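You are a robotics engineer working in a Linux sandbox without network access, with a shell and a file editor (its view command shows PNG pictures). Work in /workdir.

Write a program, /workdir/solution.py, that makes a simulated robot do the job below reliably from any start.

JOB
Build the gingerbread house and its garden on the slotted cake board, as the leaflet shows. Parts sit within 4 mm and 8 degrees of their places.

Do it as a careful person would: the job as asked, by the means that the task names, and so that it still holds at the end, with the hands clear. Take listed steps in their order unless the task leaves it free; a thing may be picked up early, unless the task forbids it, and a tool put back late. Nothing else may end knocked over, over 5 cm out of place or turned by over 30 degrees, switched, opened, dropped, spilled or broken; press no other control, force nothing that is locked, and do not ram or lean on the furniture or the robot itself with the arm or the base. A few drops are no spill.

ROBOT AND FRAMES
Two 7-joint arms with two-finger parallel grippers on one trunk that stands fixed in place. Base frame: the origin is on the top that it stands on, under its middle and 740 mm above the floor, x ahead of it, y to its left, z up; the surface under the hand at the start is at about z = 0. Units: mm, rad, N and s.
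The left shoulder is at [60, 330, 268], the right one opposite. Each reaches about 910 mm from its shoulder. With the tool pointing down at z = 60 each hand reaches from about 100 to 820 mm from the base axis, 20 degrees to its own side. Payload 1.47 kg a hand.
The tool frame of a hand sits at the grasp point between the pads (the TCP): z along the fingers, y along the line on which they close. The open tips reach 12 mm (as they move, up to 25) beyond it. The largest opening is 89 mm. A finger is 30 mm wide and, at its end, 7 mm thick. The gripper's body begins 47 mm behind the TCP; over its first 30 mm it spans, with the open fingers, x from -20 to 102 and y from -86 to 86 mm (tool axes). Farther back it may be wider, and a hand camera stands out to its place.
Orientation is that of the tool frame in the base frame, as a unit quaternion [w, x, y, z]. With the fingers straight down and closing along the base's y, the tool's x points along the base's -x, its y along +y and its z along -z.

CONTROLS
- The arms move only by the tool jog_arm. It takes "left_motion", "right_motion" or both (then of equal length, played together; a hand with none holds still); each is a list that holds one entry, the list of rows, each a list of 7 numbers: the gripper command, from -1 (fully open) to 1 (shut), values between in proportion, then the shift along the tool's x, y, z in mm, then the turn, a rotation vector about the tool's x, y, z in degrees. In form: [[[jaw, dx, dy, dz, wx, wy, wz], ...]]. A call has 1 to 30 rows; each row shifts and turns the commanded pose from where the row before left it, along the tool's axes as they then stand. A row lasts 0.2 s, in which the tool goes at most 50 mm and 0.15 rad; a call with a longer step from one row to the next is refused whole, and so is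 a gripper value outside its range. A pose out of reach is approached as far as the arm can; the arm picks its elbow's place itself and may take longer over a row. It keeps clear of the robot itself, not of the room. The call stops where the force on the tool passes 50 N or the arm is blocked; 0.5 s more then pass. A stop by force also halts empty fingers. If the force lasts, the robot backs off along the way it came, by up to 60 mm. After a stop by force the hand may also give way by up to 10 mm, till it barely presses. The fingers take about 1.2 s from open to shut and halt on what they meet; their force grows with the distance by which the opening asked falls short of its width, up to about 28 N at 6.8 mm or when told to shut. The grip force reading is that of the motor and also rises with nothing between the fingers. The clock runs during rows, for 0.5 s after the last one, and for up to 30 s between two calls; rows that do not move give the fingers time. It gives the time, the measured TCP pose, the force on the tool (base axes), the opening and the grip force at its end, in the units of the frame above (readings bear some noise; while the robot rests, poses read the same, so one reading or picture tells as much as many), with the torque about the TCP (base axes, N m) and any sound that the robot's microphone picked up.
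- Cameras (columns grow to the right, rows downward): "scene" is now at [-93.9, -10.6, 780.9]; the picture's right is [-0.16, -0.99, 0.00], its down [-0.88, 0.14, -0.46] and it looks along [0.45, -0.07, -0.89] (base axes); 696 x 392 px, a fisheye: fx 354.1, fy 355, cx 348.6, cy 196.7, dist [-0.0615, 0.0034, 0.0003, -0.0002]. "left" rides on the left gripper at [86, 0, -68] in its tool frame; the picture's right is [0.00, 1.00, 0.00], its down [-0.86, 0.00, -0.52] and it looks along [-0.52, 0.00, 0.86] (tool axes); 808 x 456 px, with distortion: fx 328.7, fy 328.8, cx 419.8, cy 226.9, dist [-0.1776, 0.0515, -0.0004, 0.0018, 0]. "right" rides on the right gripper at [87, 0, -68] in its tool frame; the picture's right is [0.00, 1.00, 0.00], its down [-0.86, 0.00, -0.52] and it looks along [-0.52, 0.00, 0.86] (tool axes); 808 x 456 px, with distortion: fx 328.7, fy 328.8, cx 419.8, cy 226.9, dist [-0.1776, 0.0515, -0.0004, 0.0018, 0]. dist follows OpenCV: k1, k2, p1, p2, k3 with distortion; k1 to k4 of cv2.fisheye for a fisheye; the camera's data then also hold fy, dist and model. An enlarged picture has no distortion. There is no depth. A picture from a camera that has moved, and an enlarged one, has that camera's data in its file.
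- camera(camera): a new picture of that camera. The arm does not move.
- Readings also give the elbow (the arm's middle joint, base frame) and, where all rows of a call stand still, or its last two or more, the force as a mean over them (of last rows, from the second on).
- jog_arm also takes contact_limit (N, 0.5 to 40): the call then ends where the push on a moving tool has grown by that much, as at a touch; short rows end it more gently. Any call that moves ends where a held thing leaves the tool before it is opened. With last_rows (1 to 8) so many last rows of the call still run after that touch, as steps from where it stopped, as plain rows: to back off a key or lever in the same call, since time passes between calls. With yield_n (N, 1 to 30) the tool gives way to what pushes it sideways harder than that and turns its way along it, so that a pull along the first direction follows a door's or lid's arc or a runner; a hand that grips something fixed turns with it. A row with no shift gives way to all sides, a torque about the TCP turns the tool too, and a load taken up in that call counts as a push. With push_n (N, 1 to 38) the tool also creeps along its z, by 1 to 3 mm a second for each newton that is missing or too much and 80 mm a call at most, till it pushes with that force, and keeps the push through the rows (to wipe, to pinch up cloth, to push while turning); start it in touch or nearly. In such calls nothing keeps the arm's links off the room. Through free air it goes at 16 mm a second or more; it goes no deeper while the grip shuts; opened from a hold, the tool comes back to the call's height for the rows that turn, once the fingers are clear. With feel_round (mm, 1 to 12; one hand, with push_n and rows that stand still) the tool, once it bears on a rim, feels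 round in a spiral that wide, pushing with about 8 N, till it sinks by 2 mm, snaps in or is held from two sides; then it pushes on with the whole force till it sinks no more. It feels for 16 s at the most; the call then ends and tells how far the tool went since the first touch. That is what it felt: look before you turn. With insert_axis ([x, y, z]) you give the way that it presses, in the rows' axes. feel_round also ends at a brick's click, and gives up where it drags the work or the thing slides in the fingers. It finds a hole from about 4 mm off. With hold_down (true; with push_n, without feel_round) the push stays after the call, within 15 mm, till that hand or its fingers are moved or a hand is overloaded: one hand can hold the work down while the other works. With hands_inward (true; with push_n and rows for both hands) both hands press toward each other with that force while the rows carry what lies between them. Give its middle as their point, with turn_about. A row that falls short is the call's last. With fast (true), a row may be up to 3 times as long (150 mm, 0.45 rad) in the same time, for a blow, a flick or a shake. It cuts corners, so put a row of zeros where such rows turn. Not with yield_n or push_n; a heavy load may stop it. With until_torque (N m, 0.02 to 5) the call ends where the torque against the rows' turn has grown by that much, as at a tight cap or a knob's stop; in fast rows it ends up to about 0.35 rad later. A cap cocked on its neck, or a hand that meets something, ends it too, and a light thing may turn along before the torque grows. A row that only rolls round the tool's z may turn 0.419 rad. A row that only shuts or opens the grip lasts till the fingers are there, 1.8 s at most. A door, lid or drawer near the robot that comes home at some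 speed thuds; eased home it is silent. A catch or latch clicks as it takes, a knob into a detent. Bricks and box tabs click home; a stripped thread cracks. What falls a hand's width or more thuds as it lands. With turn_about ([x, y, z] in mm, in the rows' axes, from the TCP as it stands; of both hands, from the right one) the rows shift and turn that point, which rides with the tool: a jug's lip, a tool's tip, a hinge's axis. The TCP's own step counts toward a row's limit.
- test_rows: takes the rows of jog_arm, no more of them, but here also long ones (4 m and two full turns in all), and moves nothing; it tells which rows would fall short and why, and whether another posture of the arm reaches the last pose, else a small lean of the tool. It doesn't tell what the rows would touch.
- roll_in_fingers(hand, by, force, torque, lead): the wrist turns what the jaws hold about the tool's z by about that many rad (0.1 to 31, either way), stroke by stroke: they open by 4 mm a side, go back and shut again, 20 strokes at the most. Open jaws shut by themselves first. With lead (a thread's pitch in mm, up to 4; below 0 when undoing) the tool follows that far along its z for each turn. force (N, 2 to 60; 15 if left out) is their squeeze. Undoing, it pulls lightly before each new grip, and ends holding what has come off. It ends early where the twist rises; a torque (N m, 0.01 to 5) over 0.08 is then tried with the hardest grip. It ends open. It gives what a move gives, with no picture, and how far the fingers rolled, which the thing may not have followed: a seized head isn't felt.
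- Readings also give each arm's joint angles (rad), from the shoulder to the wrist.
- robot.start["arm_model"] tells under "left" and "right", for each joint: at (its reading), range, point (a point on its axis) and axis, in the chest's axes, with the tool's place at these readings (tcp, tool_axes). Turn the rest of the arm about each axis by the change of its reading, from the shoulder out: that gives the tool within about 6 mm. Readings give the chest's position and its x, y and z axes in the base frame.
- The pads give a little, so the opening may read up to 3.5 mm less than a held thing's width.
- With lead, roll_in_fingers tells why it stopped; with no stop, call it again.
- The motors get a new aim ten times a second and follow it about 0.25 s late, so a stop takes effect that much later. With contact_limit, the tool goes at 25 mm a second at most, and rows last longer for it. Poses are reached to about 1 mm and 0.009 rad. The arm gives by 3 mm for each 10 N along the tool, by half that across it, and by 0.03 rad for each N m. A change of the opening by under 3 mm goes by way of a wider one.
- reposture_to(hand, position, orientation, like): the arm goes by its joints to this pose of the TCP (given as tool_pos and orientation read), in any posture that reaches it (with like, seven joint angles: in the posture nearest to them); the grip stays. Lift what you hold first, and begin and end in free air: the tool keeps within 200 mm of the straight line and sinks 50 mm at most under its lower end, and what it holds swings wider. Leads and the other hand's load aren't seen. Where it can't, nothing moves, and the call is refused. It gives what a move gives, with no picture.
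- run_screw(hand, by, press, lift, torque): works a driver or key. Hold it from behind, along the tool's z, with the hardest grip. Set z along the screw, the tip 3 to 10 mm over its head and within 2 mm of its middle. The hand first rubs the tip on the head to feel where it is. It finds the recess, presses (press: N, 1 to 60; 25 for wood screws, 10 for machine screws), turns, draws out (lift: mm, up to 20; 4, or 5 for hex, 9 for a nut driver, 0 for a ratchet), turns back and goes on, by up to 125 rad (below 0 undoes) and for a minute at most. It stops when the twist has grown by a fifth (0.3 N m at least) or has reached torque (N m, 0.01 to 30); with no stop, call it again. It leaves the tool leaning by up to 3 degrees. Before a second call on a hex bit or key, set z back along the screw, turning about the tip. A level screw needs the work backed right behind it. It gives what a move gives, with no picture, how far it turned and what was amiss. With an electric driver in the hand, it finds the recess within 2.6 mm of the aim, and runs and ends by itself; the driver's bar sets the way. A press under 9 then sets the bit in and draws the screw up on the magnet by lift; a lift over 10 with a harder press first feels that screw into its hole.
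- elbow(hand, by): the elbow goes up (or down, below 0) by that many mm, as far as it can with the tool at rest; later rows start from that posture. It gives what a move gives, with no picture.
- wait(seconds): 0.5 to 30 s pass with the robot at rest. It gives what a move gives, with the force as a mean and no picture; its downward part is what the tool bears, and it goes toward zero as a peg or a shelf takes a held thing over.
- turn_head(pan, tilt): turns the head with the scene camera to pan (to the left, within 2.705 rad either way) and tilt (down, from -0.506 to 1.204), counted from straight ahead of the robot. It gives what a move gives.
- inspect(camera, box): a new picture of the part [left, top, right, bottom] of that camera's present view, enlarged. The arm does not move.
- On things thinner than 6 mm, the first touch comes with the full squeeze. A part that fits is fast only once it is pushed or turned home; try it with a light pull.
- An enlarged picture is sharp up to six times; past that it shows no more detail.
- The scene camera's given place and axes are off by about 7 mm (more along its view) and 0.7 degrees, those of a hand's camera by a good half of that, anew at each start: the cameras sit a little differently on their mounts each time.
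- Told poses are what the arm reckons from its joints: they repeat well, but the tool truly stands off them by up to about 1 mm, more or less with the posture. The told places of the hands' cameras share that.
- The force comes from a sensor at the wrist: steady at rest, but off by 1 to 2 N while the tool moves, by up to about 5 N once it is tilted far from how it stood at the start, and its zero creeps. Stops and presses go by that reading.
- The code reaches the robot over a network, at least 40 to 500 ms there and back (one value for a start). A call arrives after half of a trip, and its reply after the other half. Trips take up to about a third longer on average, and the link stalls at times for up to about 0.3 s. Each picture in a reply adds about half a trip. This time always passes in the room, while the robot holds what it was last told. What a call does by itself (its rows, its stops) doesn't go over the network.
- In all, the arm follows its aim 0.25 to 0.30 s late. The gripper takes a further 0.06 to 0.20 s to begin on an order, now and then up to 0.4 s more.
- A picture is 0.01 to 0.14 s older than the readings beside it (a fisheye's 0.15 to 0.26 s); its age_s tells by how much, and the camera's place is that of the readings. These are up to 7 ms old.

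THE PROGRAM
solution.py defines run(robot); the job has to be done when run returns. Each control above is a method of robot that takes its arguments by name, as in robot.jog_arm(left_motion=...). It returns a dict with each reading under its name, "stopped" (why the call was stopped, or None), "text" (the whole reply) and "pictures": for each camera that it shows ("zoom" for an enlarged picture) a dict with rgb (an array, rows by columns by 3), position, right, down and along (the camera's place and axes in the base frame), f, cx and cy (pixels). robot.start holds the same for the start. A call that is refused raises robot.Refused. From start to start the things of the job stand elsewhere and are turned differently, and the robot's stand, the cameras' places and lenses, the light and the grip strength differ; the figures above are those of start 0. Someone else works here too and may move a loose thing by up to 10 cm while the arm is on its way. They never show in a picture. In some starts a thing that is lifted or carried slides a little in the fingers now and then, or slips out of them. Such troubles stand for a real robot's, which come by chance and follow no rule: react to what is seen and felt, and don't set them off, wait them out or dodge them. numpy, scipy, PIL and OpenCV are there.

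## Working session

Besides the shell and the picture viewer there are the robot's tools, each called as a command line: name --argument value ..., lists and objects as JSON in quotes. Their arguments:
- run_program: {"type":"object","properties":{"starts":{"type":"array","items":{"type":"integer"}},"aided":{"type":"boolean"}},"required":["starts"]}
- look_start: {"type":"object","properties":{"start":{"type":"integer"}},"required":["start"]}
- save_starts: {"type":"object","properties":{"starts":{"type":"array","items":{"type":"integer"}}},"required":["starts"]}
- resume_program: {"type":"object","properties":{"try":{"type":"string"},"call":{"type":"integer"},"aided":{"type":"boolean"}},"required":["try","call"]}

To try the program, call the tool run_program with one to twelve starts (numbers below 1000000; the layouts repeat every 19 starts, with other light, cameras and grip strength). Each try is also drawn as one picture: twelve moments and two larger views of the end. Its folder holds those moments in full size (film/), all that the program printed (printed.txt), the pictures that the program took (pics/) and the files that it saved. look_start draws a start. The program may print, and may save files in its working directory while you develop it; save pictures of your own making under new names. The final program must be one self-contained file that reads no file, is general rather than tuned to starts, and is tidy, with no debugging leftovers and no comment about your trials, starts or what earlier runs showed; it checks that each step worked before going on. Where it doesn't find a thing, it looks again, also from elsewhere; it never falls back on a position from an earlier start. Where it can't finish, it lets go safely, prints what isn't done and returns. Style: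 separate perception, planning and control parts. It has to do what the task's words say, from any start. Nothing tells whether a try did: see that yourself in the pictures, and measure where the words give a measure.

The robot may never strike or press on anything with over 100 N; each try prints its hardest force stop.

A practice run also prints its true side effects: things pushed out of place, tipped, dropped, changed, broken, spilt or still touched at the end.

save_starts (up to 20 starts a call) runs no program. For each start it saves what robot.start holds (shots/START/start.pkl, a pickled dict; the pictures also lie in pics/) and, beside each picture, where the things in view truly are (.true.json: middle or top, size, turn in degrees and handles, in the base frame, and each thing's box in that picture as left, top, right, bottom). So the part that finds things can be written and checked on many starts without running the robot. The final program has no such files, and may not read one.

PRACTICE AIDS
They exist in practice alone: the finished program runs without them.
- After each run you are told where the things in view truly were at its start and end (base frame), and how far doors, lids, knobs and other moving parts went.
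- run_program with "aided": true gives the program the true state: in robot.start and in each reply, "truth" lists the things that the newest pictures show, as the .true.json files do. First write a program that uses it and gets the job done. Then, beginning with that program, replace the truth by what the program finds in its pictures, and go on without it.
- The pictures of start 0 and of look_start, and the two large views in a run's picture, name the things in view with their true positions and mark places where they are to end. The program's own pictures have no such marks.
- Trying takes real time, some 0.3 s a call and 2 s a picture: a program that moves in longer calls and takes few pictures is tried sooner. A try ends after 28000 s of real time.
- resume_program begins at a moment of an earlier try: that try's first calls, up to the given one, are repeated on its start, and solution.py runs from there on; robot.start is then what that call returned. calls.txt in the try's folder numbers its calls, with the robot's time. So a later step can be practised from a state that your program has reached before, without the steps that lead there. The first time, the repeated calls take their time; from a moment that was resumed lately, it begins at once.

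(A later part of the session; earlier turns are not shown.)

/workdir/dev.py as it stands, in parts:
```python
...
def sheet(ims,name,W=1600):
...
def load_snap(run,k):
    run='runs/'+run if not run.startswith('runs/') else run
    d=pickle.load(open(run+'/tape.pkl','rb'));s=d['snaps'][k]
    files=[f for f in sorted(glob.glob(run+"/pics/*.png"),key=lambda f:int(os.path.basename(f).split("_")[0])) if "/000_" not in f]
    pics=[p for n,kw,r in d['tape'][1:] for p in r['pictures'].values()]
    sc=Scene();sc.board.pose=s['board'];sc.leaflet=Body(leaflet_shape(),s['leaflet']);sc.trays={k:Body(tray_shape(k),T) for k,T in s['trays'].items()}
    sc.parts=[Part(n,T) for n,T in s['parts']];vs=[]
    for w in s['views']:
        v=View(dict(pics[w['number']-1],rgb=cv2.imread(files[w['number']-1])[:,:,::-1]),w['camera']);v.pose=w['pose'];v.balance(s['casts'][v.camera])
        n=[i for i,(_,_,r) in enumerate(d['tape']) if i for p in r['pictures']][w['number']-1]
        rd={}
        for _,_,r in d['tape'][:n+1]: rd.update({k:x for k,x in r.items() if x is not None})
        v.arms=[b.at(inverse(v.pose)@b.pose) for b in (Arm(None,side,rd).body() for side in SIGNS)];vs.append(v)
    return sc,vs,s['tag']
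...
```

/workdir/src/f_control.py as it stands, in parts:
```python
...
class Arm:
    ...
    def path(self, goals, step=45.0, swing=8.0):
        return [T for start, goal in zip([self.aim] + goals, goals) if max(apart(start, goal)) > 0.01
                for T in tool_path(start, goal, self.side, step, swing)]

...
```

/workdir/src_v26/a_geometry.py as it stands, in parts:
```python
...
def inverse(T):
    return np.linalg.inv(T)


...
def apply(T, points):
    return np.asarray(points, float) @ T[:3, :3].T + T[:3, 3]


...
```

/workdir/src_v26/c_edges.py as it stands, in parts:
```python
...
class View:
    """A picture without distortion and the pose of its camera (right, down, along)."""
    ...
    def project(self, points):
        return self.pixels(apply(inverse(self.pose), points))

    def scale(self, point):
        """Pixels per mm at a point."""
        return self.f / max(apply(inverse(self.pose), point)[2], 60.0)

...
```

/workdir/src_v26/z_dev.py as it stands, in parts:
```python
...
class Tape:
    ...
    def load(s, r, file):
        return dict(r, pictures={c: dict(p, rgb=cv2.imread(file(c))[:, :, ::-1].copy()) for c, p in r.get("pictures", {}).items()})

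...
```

View /workdir/v/s.png

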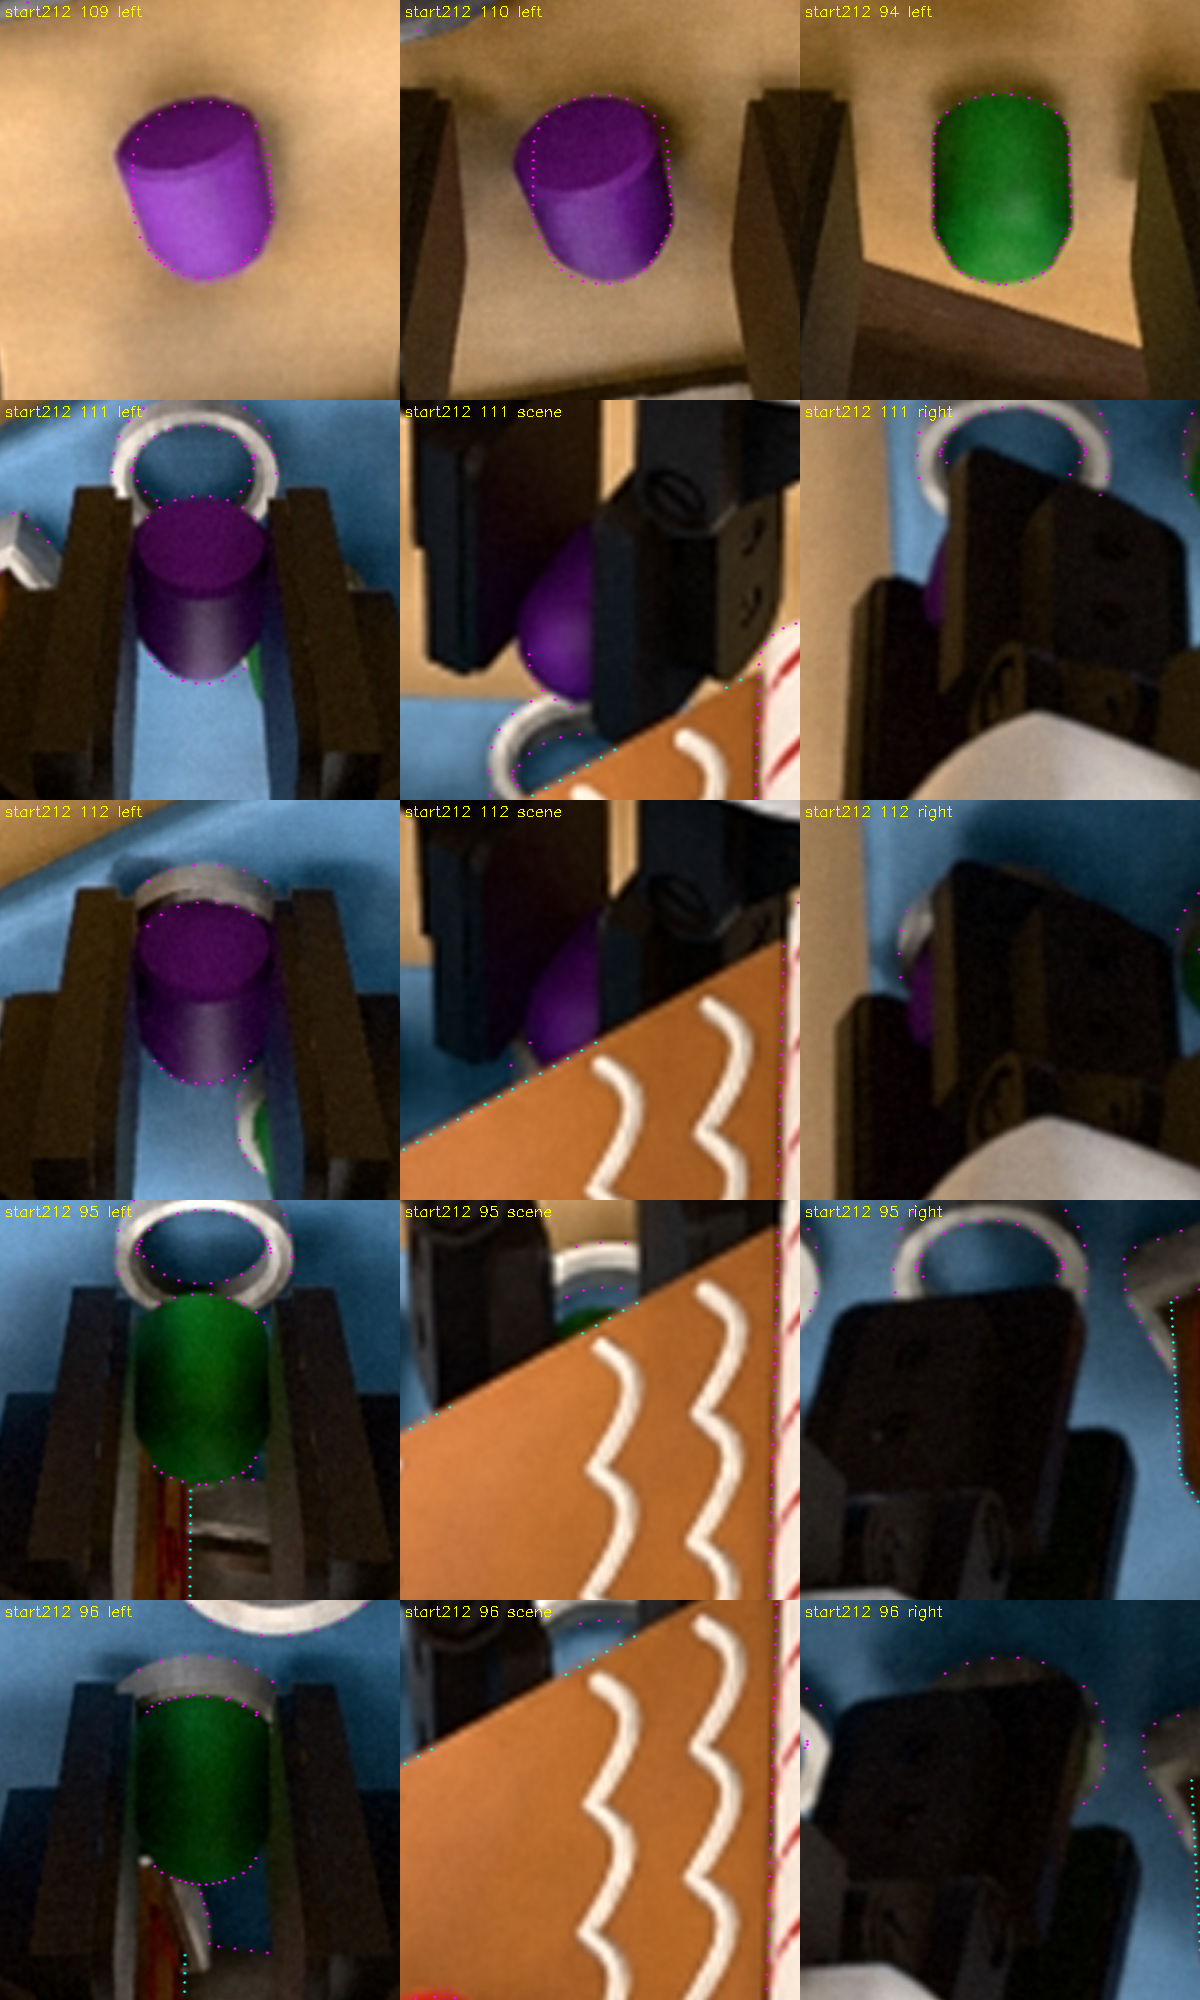

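```bash
cd /workdir && cat > t20.py <<'E'
# sheet of gumdrop crops: python3 t20.py PREFIX pre|placed [view index]
from dev import *
import sys
ims=[]
vi=int(sys.argv[3]) if len(sys.argv)>3 else 0
for run in sorted(glob.glob('runs/'+sys.argv[1]+'*')):
    try: d=pickle.load(open(run+'/tape.pkl','rb'))
    except: continue
    files=[f for f in sorted(glob.glob(run+"/pics/*.png"),key=lambda f:int(os.path.basename(f).split("_")[0])) if "/000_" not in f]
    pics=[p for n,kw,r in d['tape'][1:] for p in r['pictures'].values()]
    last={}
    for k,s in enumerate(d['snaps']):
        if s['tag'].startswith(sys.argv[2]) and 'gumdrop' in s['tag'] and (sys.argv[2]!='pre' or s['tag'] not in last): last[s['tag']]=k
    for tag,k in last.items():
        s=d['snaps'][k];w=s['views'][vi]
        v=View(dict(pics[w['number']-1],rgb=cv2.imread(files[w['number']-1])[:,:,::-1]),w['camera']);v.pose=w['pose']
        P=[P for n,P in s['parts'] if n==tag.split(' ',1)[1]][0];m=apply(P,(0,0,8));u=v.project(m);r=20*v.scale(m)
        M=np.array([[65/r,0,65-u[0]*65/r],[0,65/r,65-u[1]*65/r]])
        im=cv2.warpAffine(v.raw,M,(130,130),flags=cv2.INTER_CUBIC);cv2.putText(im,f'{run[14:]} {k}',(2,12),0,.42,(255,255,255),1);ims.append(im)
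sheet(ims,'s',1570)
E
python3 t20.py "0[23][36]" pre; cp v/s.png v/s1.png; python3 t20.py "0[23][36]" placed 2
```

```text
(no output)
```

View /workdir/v/s1.png

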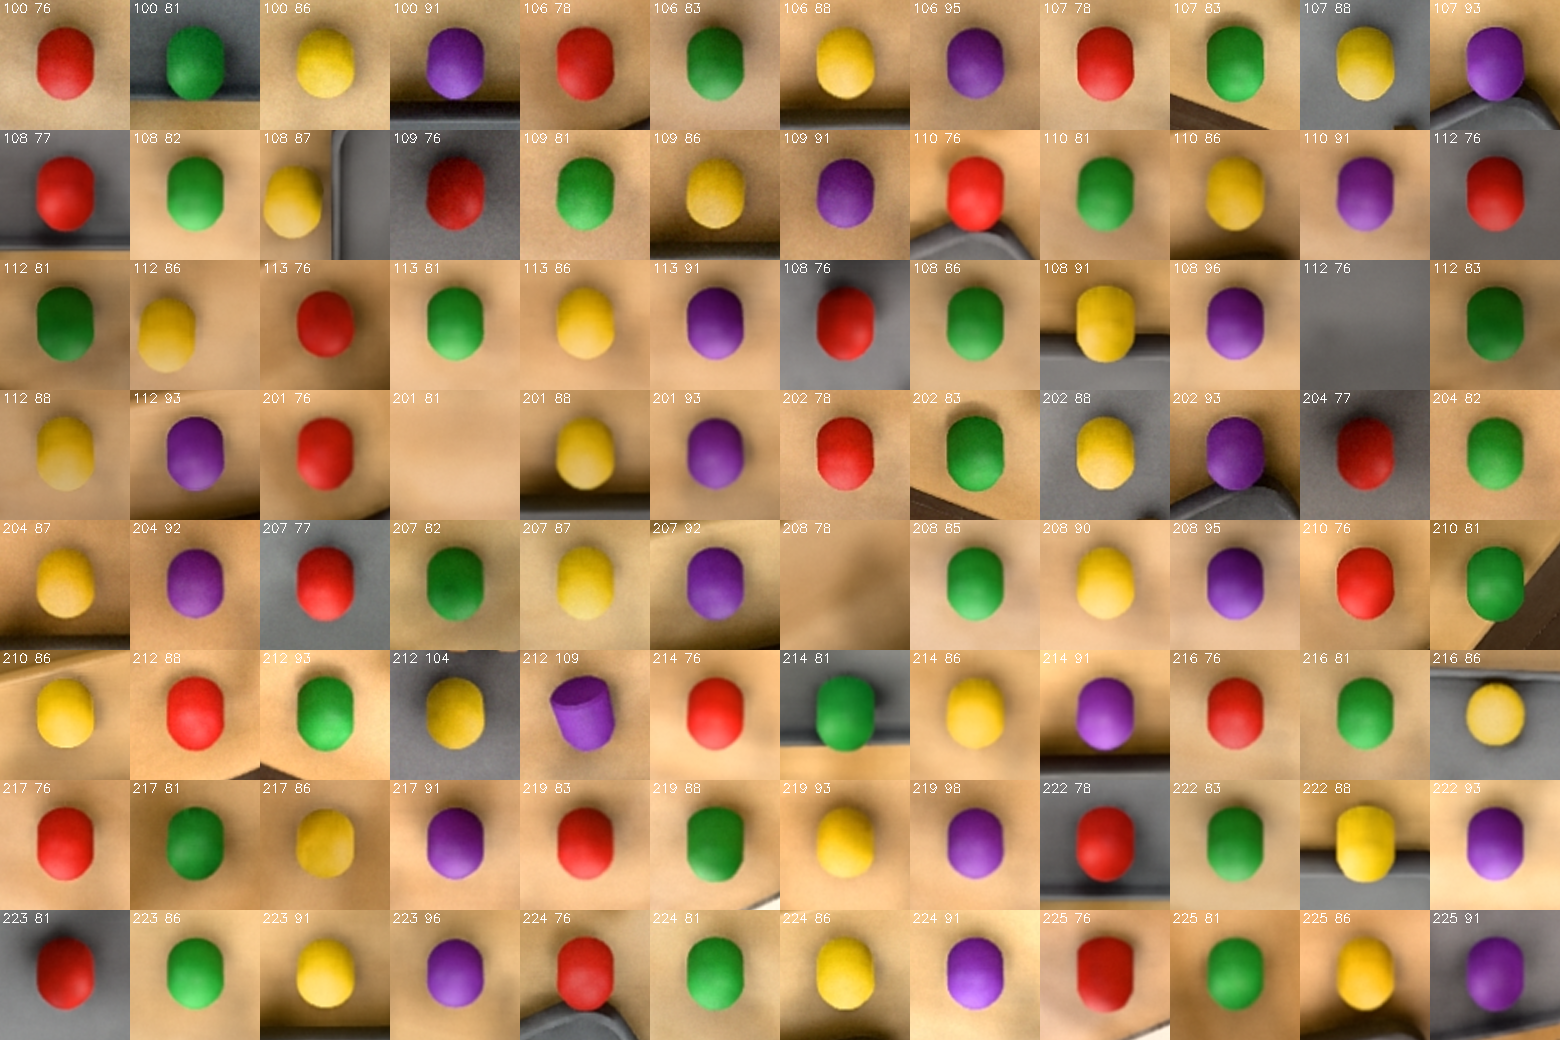

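View /workdir/v/s.png

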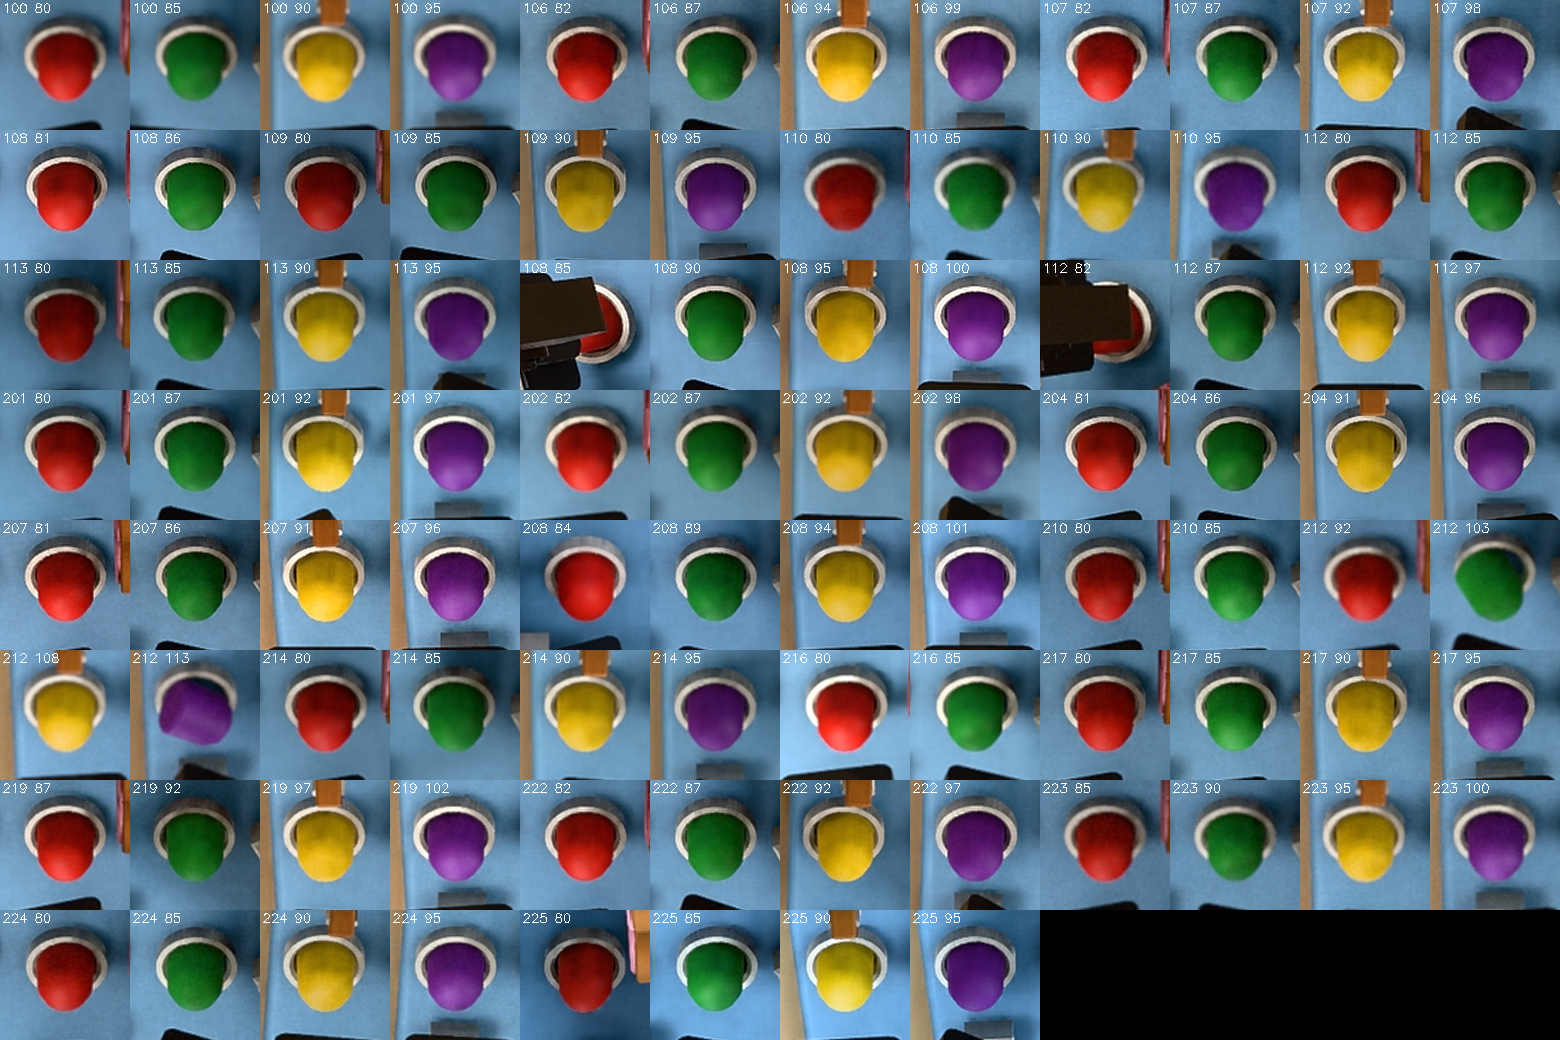

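```bash
cd /workdir && cat > t21.py <<'E'
from dev import *
import sys
run='runs/033_start212'
d=pickle.load(open(run+'/tape.pkl','rb'))
files=[f for f in sorted(glob.glob(run+"/pics/*.png"),key=lambda f:int(os.path.basename(f).split("_")[0])) if "/000_" not in f]
pics=[p for n,kw,r in d['tape'][1:] for p in r['pictures'].values()]
ims=[]
for k,s in enumerate(d['snaps']):
    P=[P for n,P in s['parts'] if n=='purple gumdrop'][0];m=apply(P,(0,0,8))
    if k in(0,109): print(k,m)
    for w in s['views']:
        if w['camera']=='scene': continue
        v=View(dict(pics[w['number']-1],rgb=cv2.imread(files[w['number']-1])[:,:,::-1]),w['camera']);v.pose=w['pose']
        u=v.project(m)
        if apply(inverse(v.pose),m)[2]<0 or not(10<u[0]<v.size[0]-10 and 10<u[1]<v.size[1]-10) or v.scale(m)<0.6: continue
        r=25*v.scale(m)
        M=np.array([[65/r,0,65-u[0]*65/r],[0,65/r,65-u[1]*65/r]])
        im=cv2.warpAffine(v.raw,M,(130,130),flags=cv2.INTER_CUBIC);cv2.putText(im,f'{k} {w["camera"]}',(2,12),0,.42,(255,255,255),1);ims.append(im)
sheet(ims[:48],'s',1570)
E
python3 t21.py; ls shots; grep -n "^gumdrop" runs/033_start212/log.txt; ls runs | grep "start3$\|start22$"
```

```text
0 [385.35 188.61   8.04]
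109 [384.77 187.78   8.09]
0
1
10
11
12
13
14
15
16
17
18
2
3
4
5
6
7
8
9
13:gumdrop red gumdrop [727. 507.] 0.88 2.00
14:gumdrop green gumdrop [727.  78.] 1.28 3.00
15:gumdrop yellow gumdrop [583. 291.] 1.30 3.00
16:gumdrop purple gumdrop [388. 186.] 1.25 3.00
530:gumdrop green gumdrop [610.  21.] 1.11 2.00
009_start3
019_start3
```

View /workdir/v/s.png

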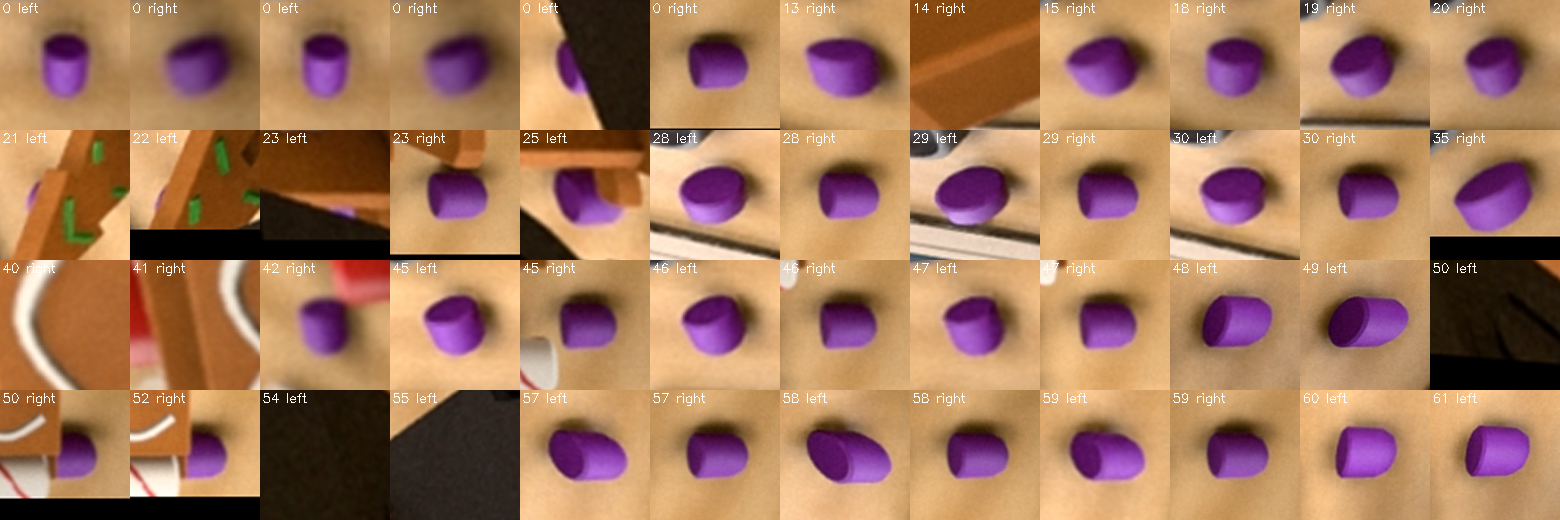

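```bash
cd /workdir && cat src/c_edges.py
```

```text
# ============================================================================
# Perception: pictures, and models fitted to the edges in them
# ============================================================================

TRACKED_PAINTS = ("white", "brown", "red", "sugar", "tray", "green", "yellow", "purple")
EDGE_WEIGHT = 0.15  # neighbouring edge points share their errors


def camera_pose(picture):
    axes = np.array([picture["right"], picture["down"], picture["along"]], float).T
    return pose(picture["position"], Rotation.from_matrix(axes).as_rotvec(degrees=True))


class View:
    """A picture without distortion and the pose of its camera (right, down, along)."""

    def __init__(self, picture, camera=None):
        self.camera = camera
        self.arms = []
        self.told = camera_pose(picture)
        self.pose = self.told.copy()
        self.f, self.centre = float(picture["f"]), np.array([picture["cx"], picture["cy"]], float)
        rgb = np.ascontiguousarray(picture["rgb"], np.uint8)
        self.valid = np.ones(rgb.shape[:2], bool)
        if picture.get("dist") is not None:
            rgb = self._straighten(rgb, picture)
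        self.raw = rgb
        self.size = np.array(rgb.shape[1::-1])
        self.balance(np.ones(3))

    def balance(self, cast):
        self.rgb = cv2.GaussianBlur(self.raw.astype(np.float32), (3, 3), 0.6) / np.asarray(cast, np.float32)

    def _straighten(self, rgb, picture):
        lens = np.array([[self.f, 0, self.centre[0]], [0, picture.get("fy", self.f), self.centre[1]], [0, 0, 1]])
        margin = np.array([70, 30])
        self.centre = self.centre + margin
        ideal = np.array([[self.f, 0, self.centre[0]], [0, self.f, self.centre[1]], [0, 0, 1]])
        size = tuple(int(n) for n in np.array(rgb.shape[1::-1]) + 2 * margin)
        model = cv2.fisheye if picture.get("model") == "fisheye" else cv2
        u, v = model.initUndistortRectifyMap(lens, np.array(picture["dist"], float), np.eye(3), ideal, size,
                                             cv2.CV_32FC1)
        self.valid = (u > 1) & (v > 1) & (u < rgb.shape[1] - 2) & (v < rgb.shape[0] - 2)
        return cv2.remap(rgb, u, v, cv2.INTER_CUBIC)

    def pixels(self, local):
        """Pixels of points that are given in the camera's axes."""
        return self.f * local[..., :2] / np.maximum(local[..., 2:], 1.0) + self.centre

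    def project(self, points):
        return self.pixels(apply(inverse(self.pose), points))

    def scale(self, point):
        """Pixels per mm at a point."""
        return self.f / max(apply(inverse(self.pose), point)[2], 60.0)

    def rays(self, pixels):
        pixels = np.asarray(pixels, float)
        local = np.concatenate([(pixels - self.centre) / self.f, np.ones(pixels.shape[:-1] + (1,))], -1)
        return unit(local @ self.pose[:3, :3].T)

    def on_level(self, pixels, z):
        """Where the rays through pixels meet the level z."""
        rays, eye = self.rays(pixels), self.pose[:3, 3]
        return eye + rays * (z - eye[2]) / np.minimum(rays[..., 2:], -1e-3)

    def lookup(self, image, pixels, outside=0):
        """Values of an image of this view's size at the nearest pixels."""
        u, v = np.moveaxis(np.rint(pixels).astype(int), -1, 0)
        inside = (u >= 0) & (v >= 0) & (u < self.size[0]) & (v < self.size[1])
        return np.where(inside, image[np.clip(v, 0, self.size[1] - 1), np.clip(u, 0, self.size[0] - 1)], outside)

    def colours(self, pixels):
        where = [pixels[..., 1], pixels[..., 0]]
        return np.stack([map_coordinates(self.rgb[..., k], where, order=1, mode="nearest") for k in range(3)], -1)


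def ramp(value, low, high):
    return np.clip((value - low) / (high - low), 0, 1)


def likeness(rgb, paint):
    """How much colours look like a paint, from 0 to 1."""
    r, g, b = np.moveaxis(np.log(np.maximum(rgb, 0) + 6), -1, 0)
    if paint == "blue":
        return ramp(b - r, 0.15, 0.4)
    if paint == "white":
        return ramp(b - r, 0.38, 0.1) * ramp(b - r, -0.5, -0.3) * ramp(g, 3.8, 4.3)
    if paint == "brown":
        return ramp(r - g - 0.1 * (g - b), 0.25, 0.39) * ramp(r - g, 1.2, 0.9) * ramp(g - b, 0.1, 0.3)
    if paint == "red":
        return ramp(r - g, 0.8, 1.15) * ramp(r - b, 0.2, 0.5)
    if paint == "green":
        return ramp(g - r, 0.15, 0.5) * ramp(g - b, 0.1, 0.4)
    if paint == "yellow":
        return ramp(g - b - 1.6 * (r - g), 0.15, 0.45) * ramp(r - g - 0.04 * (g - b), 0.33, 0.22) * ramp(r - g, -0.2, -0.05)
    if paint == "purple":
        return ramp(b - g, 0.25, 0.6) * ramp(r - g, 0.1, 0.35)
    if paint == "paper":
        return ramp(np.abs(r - b), 0.5, 0.3) * ramp(g, 4.5, 4.9)
    if paint == "sugar":
        return np.maximum(ramp(g, 4.95, 5.25) * ramp(r - b, 0.45, 0.3), ramp(r - g, 0.2, 0.4) * ramp(g - b, 0.3, 0.15))
    if paint == "tray":
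        return ramp(np.abs(r - b), 0.4, 0.2) * ramp(g, 5.4, 5.15)
    raise ValueError(paint)


def clipped(polygon, near=8.0):
    """The part of a polygon, in camera axes, that lies ahead of the lens."""
    out = []
    for a, b in zip(polygon, np.roll(polygon, -1, 0)):
        if a[2] >= near:
            out.append(a)
        if (a[2] >= near) != (b[2] >= near):
            out.append(a + (b - a) * (near - a[2]) / (b[2] - a[2]))
    return np.array(out)


class Drawing:
    """What a view should show of some bodies: the solid and its depth at each pixel."""

    def __init__(self, view, bodies):
        self.view = view
        bodies = bodies + [arm.at(view.pose @ arm.pose) for arm in view.arms]
        self.solids = [(None, None)] + [(body, solid) for body in bodies for solid in body.solids]
        self.index = np.zeros(view.size[::-1], np.int16)
        self.nearness = np.zeros(view.size[::-1], np.float32)
        self.paints = np.array(["table"] + [solid.paint for _, solid in self.solids[1:]])
        to_camera = inverse(view.pose)
        for number, (body, solid) in enumerate(self.solids[1:], 1):
            self._draw(number, solid, to_camera @ body.pose)

    def _draw(self, number, solid, T):
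        view, corners = self.view, apply(T, solid.vertices)
        pixels, ahead = view.pixels(corners), corners[:, 2] > 8
        if not ahead.any() or ahead.all() and ((pixels.max(0) < 0).any() or (pixels.min(0) > view.size).any()):
            return
        normals = solid.normals @ T[:3, :3].T
        offsets = solid.offsets + normals @ T[:3, 3]
        for k in np.flatnonzero(offsets < -1e-3):
            face = solid.faces[k]
            if not ahead[face].any():
                continue
            outline = pixels[face] if ahead[face].all() else view.pixels(clipped(corners[face]))
            low = np.maximum(np.floor(outline.min(0)), 0).astype(int)
            high = np.minimum(np.ceil(outline.max(0)) + 1, view.size).astype(int)
            if (high <= low).any():
                continue
            mask = np.zeros((high - low)[::-1], np.uint8)
            cv2.fillPoly(mask, [np.rint((outline - low) * 16).astype(np.int32)], 1, shift=4)
            a, b, c = (normals[k] / offsets[k]).tolist()
            x, y = (np.arange(low[i], high[i], dtype=np.float32) - float(view.centre[i]) for i in (0, 1))
            nearness = np.minimum(a / view.f * x + (b / view.f * y + c)[:, None], 1 / max(corners[face, 2].min(), 8))
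            window = np.s_[low[1]:high[1], low[0]:high[0]]
            front = (mask > 0) & (nearness > self.nearness[window])
            self.nearness[window][front] = nearness[front]
            self.index[window][front] = number

    def painted(self):
        return self.paints[self.index]

    def mask(self, body=None, paint=None):
        chosen = [b is not None and (body is None or b is body) and paint in (None, s.paint) for b, s in self.solids]
        return np.array(chosen)[self.index]

    def outline(self, body):
        """Per solid: visible outline points (body's axes), their pixels and outward normals."""
        view = self.view
        T = inverse(view.pose) @ body.pose
        eye = inverse(T)[:3, 3]
        for number, (owner, solid) in enumerate(self.solids):
            if owner is not body or solid.paint not in TRACKED_PAINTS:
                continue
            sight = solid.points - eye
            rim = (sight * solid.side_a).sum(1) * (sight * solid.side_b).sum(1) < 0
            rim &= np.abs((unit(sight) * solid.tangents).sum(1)) < 0.97
            a, b = solid.side_a[rim], solid.side_b[rim]
            outward = unit(np.cross(sight[rim], solid.tangents[rim]))
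            outward *= np.sign((outward * (a + b)).sum(1, keepdims=True))
            points = solid.points[rim] + solid.rounding * (outward - (a + b) / (1 + (a * b).sum(1, keepdims=True)))
            local = apply(T, points)
            pixels, normals = view.pixels(local), unit((outward @ T[:3, :3].T)[:, :2])
            gap = (2.0 + 0.4 * solid.rounding * view.f / np.maximum(local[:, 2:], 8)) * normals
            inner, outer = pixels - 1.2 * normals, pixels + gap
            seen = (local[:, 2] > 10) & (view.lookup(self.index, inner) == number)
            seen &= self.paints[view.lookup(self.index, outer)] != solid.paint
            for side, slack in ((inner, 12), (outer, 3)):
                seen &= view.lookup(self.nearness, side) * (local[:, 2] - slack) < 1
                seen &= view.lookup(view.valid, side) > 0
            for shift in (-4, 4):
                seen &= self.paints[view.lookup(self.index, pixels + shift * normals)] != "black"
            if seen.any():
                yield solid, points[seen], pixels[seen], normals[seen]


class Edges:
    """Outline points of a body, matched to where their paint ends in a view within reach mm."""

    def __init__(self, drawing, body, reach):
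        self.view, self.body = drawing.view, body
        scale = self.view.scale(body.middle)
        self.noise = np.hypot(0.4, 0.2 * scale)
        self.expected = 0
        found = [(np.zeros((0, 3)), np.zeros((0, 2)), np.zeros((0, 2)))]
        for solid, points, pixels, normals in drawing.outline(body):
            offsets, good = self._search(solid.paint, pixels, normals, max(2.0, reach * scale))
            self.expected += len(points)
            found.append((points[good], (pixels + offsets[:, None] * normals)[good], normals[good]))
        self.points, self.pixels, self.normals = (np.vstack(column) for column in zip(*found))

    def _search(self, paint, pixels, normals, reach):
        half = 5
        steps = np.arange(-int(2 * reach) - half, int(2 * reach) + half + 1) / 2
        places = pixels[:, None] + steps[:, None] * normals[:, None]
        profile = self.view.colours(places)
        like = likeness(profile, paint)
        count = len(steps) - 2 * half
        drop = (like[:, 1:count + 1] + like[:, 2:count + 2] - like[:, -count - 1:-1] - like[:, -count:]) / 2
        change = np.linalg.norm(profile[:, half - 1:-half - 1] - profile[:, half + 1:1 - half], axis=2)
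        merit = drop + 0.5 * change / (change + 20) - 0.25 * np.abs(steps[half:-half]) / reach
        best, rows = merit.argmax(1), np.arange(len(pixels))
        window = profile[rows[:, None], best[:, None] + np.arange(2 * half + 1)]
        contrast = window[:, 1:3].mean(1) - window[:, -3:-1].mean(1)
        slope = np.maximum(-(np.diff(window, axis=1) * contrast[:, None]).sum(2), 0) ** 2 + 1e-9
        fine = (slope * (np.arange(2 * half) - half + 0.5) / 2).sum(1) / slope.sum(1)
        good = (drop[rows, best] > 0.35) & (self.view.lookup(self.view.valid, places[rows, best + 2 * half]) > 0)
        return steps[half + best] + fine, good

    def misses(self):
        """How far the model's points now lie from their edges, in units of the noise."""
        pixels = self.view.pixels(apply(inverse(self.view.pose) @ self.body.pose, self.points))
        return ((pixels - self.pixels) * self.normals).sum(1) / self.noise


def agreement(edges):
    """The share of the expected outline that was found where the model has it; a third if none can be seen."""
    return (2 + sum((np.abs(e.misses()) < 2.5).sum() for e in edges)) / (6 + sum(e.expected for e in edges))


def adjust(place, spread, edges, x, tolerance):
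    """Finds the parameters for place(), which sets poses, that lay outlines on their matched edges.

    Each parameter is held toward zero by its expected spread.
    """
    def misses(z):
        place(z * spread)
        return np.concatenate([e.misses() for e in edges])

    z = x / spread
    now = misses(z)
    slopes = np.array([misses(z + step) - now for step in 1e-3 * np.eye(len(z))]).T / 1e-3
    for allowed in np.geomspace(max(1.5, tolerance), 1.5, 6):
        weighted = slopes * (EDGE_WEIGHT / (1 + (now / allowed) ** 2))[:, None]
        z = z - np.linalg.solve(weighted.T @ slopes + np.eye(len(z)), weighted.T @ now + z)
        now = misses(z)
    return z * spread


def match_edges(views, targets, scenery, reach):
    bodies = targets + [body for body in scenery if body not in targets]
    return [Edges(drawing, body, reach) for drawing in (Drawing(view, bodies) for view in views) for body in targets]


def fit(place, spread, views, targets, scenery, reaches, x=None):
    """Matches edges and adjusts in turn, within ever shorter reach. Gives the last matches."""
    spread = np.asarray(spread, float)
    x = np.zeros(len(spread)) if x is None else np.asarray(x, float)
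    for reach in reaches:
        place(x)
        edges = match_edges(views, targets, scenery, reach)
        x = adjust(place, spread, edges, x, 2 * reach)
    return edges
```

```bash
cd /workdir && python3 - <<'E'
import glob,re,numpy as np
for f in sorted(glob.glob('runs/0[23][36]_*/log.txt')):
    kind='';o=[]
    for l in open(f):
        if l.startswith('====='): kind=l.split()[1] if 'gumdrop' in l else ''
        if not kind: continue
        v=[np.array(x.split(),float) for x in re.findall(r'\[([-\d. ]+)\]',l)]
        if l.startswith('lower'): o.append(f"{kind[:3]}{'!' if 'STOP' in l else ''} z{v[0][2]:.1f} F{v[1][0]:.1f},{v[1][1]:.1f},{v[1][2]:.1f}")
        if l.startswith('push'): o[-1]+=f" >{v[0][2]:.1f} F{v[1][2]:.1f}"
    print(f[5:17],' | '.join(o))
E
```

```text
023_start100 red z0.6 F0.0,-0.5,-0.2 | gre z0.2 F0.2,-0.3,-0.3 | yel z-0.6 F0.0,-0.2,0.3 | pur z0.9 F0.9,-0.6,0.1
023_start106 red! z1.2 F-0.1,-0.1,0.6 | gre z0.6 F0.0,-0.2,0.2 | yel z-0.8 F0.2,-0.1,-0.1 | yel z-0.7 F0.3,-0.2,0.0 | pur z-0.6 F0.3,-0.2,0.0
023_start107 red! z-0.2 F-0.3,-0.6,0.4 | gre! z1.0 F-0.4,-0.4,0.7 | yel z0.1 F0.9,-0.1,0.1 | pur! z3.6 F0.0,-0.2,0.9 | pur z-0.4 F0.1,-0.3,1.7
023_start108 red z0.4 F0.1,-0.1,0.3 | gre z1.7 F-0.3,-0.1,0.0 >0.7 F0.1
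023_start109 red z0.7 F-1.0,0.4,0.1 | gre z0.9 F-0.6,0.4,0.0 | yel z2.1 F-1.7,0.9,2.1 >-0.6 F0.3 | pur z0.8 F-0.8,0.5,0.1
023_start110 red z1.3 F0.3,-0.1,0.0 >1.4 F-0.1 | gre z1.8 F0.3,-0.1,0.1 >0.6 F0.1 | yel z0.8 F2.1,-0.2,0.2 | pur z1.3 F1.5,-0.1,1.0 >1.0 F1.8
023_start112 red z1.1 F-0.2,-0.3,1.2 | gre z0.3 F0.2,0.0,0.6
023_start113 red z0.9 F-1.0,-0.2,0.3 | gre z-0.7 F-0.8,-0.4,0.3 | yel z0.2 F1.5,-0.6,0.8 | pur z-0.0 F-0.4,0.5,0.4
026_start108 red z0.9 F0.2,0.0,0.2 | red z0.0 F-0.3,-0.1,0.2 | gre z0.4 F0.2,-0.2,0.3 | yel z0.5 F0.4,-1.0,0.9 | pur! z1.4 F-0.4,0.1,0.1 >1.3 F1.2
026_start112 red z1.3 F-1.3,0.3,2.3 >0.9 F2.2 | gre z0.2 F0.2,-1.1,0.3 | yel z0.6 F-0.2,0.2,-0.2 | pur! z0.8 F-0.6,0.4,0.5
026_start201 red z0.2 F0.8,-0.5,0.0 | gre z1.4 F0.4,1.1,1.3 >1.4 F1.3 | yel z-0.2 F1.2,0.0,-0.2 | pur z0.1 F0.4,0.4,-0.2
026_start202 red z-0.1 F0.3,-0.4,0.7 | gre! z1.1 F-0.5,-1.0,1.2 | yel z0.3 F-0.1,-0.4,1.0 | pur! z2.8 F0.0,-0.3,1.1 | pur z0.2 F0.3,-0.2,0.8
026_start203 
026_start204 red z1.6 F-1.2,-0.6,2.4 >0.6 F2.5 | gre z-0.1 F0.1,-0.3,0.5 | yel! z1.7 F0.2,-0.1,0.4 >0.5 F0.4 | pur z0.5 F0.3,-0.2,0.5
026_start205 
026_start206 
026_start207 red! z1.5 F-0.3,-0.1,0.6 >1.6 F2.4 | gre z0.4 F0.1,-0.1,0.2 | yel z0.8 F-0.5,0.5,1.5 | pur z0.4 F-0.6,0.6,1.6
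026_start208 red z1.3 F-1.4,-0.2,1.5 >1.0 F1.4 | gre z1.2 F-0.2,0.0,-0.3 | yel z1.6 F-0.2,-0.4,-0.4 >1.8 F-0.4 | pur z0.1 F-0.5,-0.2,-0.4 | pur z0.8 F0.0,-0.5,1.3
033_start210 red! z1.6 F-0.3,0.4,-0.1 >1.5 F1.4 | gre z-0.4 F-0.1,0.4,-0.3
033_start212 red z1.9 F-0.6,0.1,2.2 >1.7 F2.8 | gre! z1.2 F0.4,0.0,0.5 >1.2 F1.9 | gre! z1.5 F0.2,-0.2,1.1 >1.5 F3.2 | yel z1.1 F0.2,-0.1,0.3 | pur z0.4 F2.3,-0.4,1.9
033_start214 red! z1.0 F-1.3,0.0,0.6 | gre z0.3 F-0.6,0.6,0.5 | yel z0.7 F-0.6,0.3,0.4 | pur z-1.0 F-1.1,0.1,0.4
033_start216 red z-0.2 F0.3,-0.5,0.5 | gre z-0.7 F0.1,-0.5,0.1
033_start217 red z0.2 F-0.1,-0.3,2.8 | gre z-0.1 F-0.6,0.8,0.0 | yel! z0.3 F-0.8,0.4,0.1 | pur z-0.3 F-0.3,1.0,0.0
033_start219 red z-1.2 F0.0,0.1,0.3 | gre z-1.1 F0.2,0.2,0.0 | yel z-0.9 F0.5,0.2,1.1 | pur z-0.9 F1.9,0.1,0.6
033_start222 red z-0.6 F0.9,-0.3,-0.1 | gre z0.2 F0.6,0.2,0.2 | yel z0.2 F0.8,0.3,0.2 | pur z-0.2 F0.6,-0.3,0.4
033_start223 red z0.5 F-2.2,-0.4,0.0 | gre! z1.9 F-0.4,0.1,-0.2 >0.6 F1.2 | yel z1.1 F-0.3,-0.1,-0.1 | pur z2.2 F-0.2,-0.5,0.4 >1.2 F0.0
033_start224 red z0.8 F0.0,0.4,-0.1 | gre z-0.3 F-0.1,0.5,-0.2 | yel z0.1 F0.1,0.5,0.1 | pur z-0.2 F0.1,0.5,-0.4
033_start225 red z1.9 F1.1,-1.5,-1.1 >1.0 F-1.0 | gre z0.7 F-1.6,-0.2,1.4 | yel z0.0 F-0.1,-0.3,-0.3 | pur z-0.3 F-0.5,-0.8,-0.4
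```

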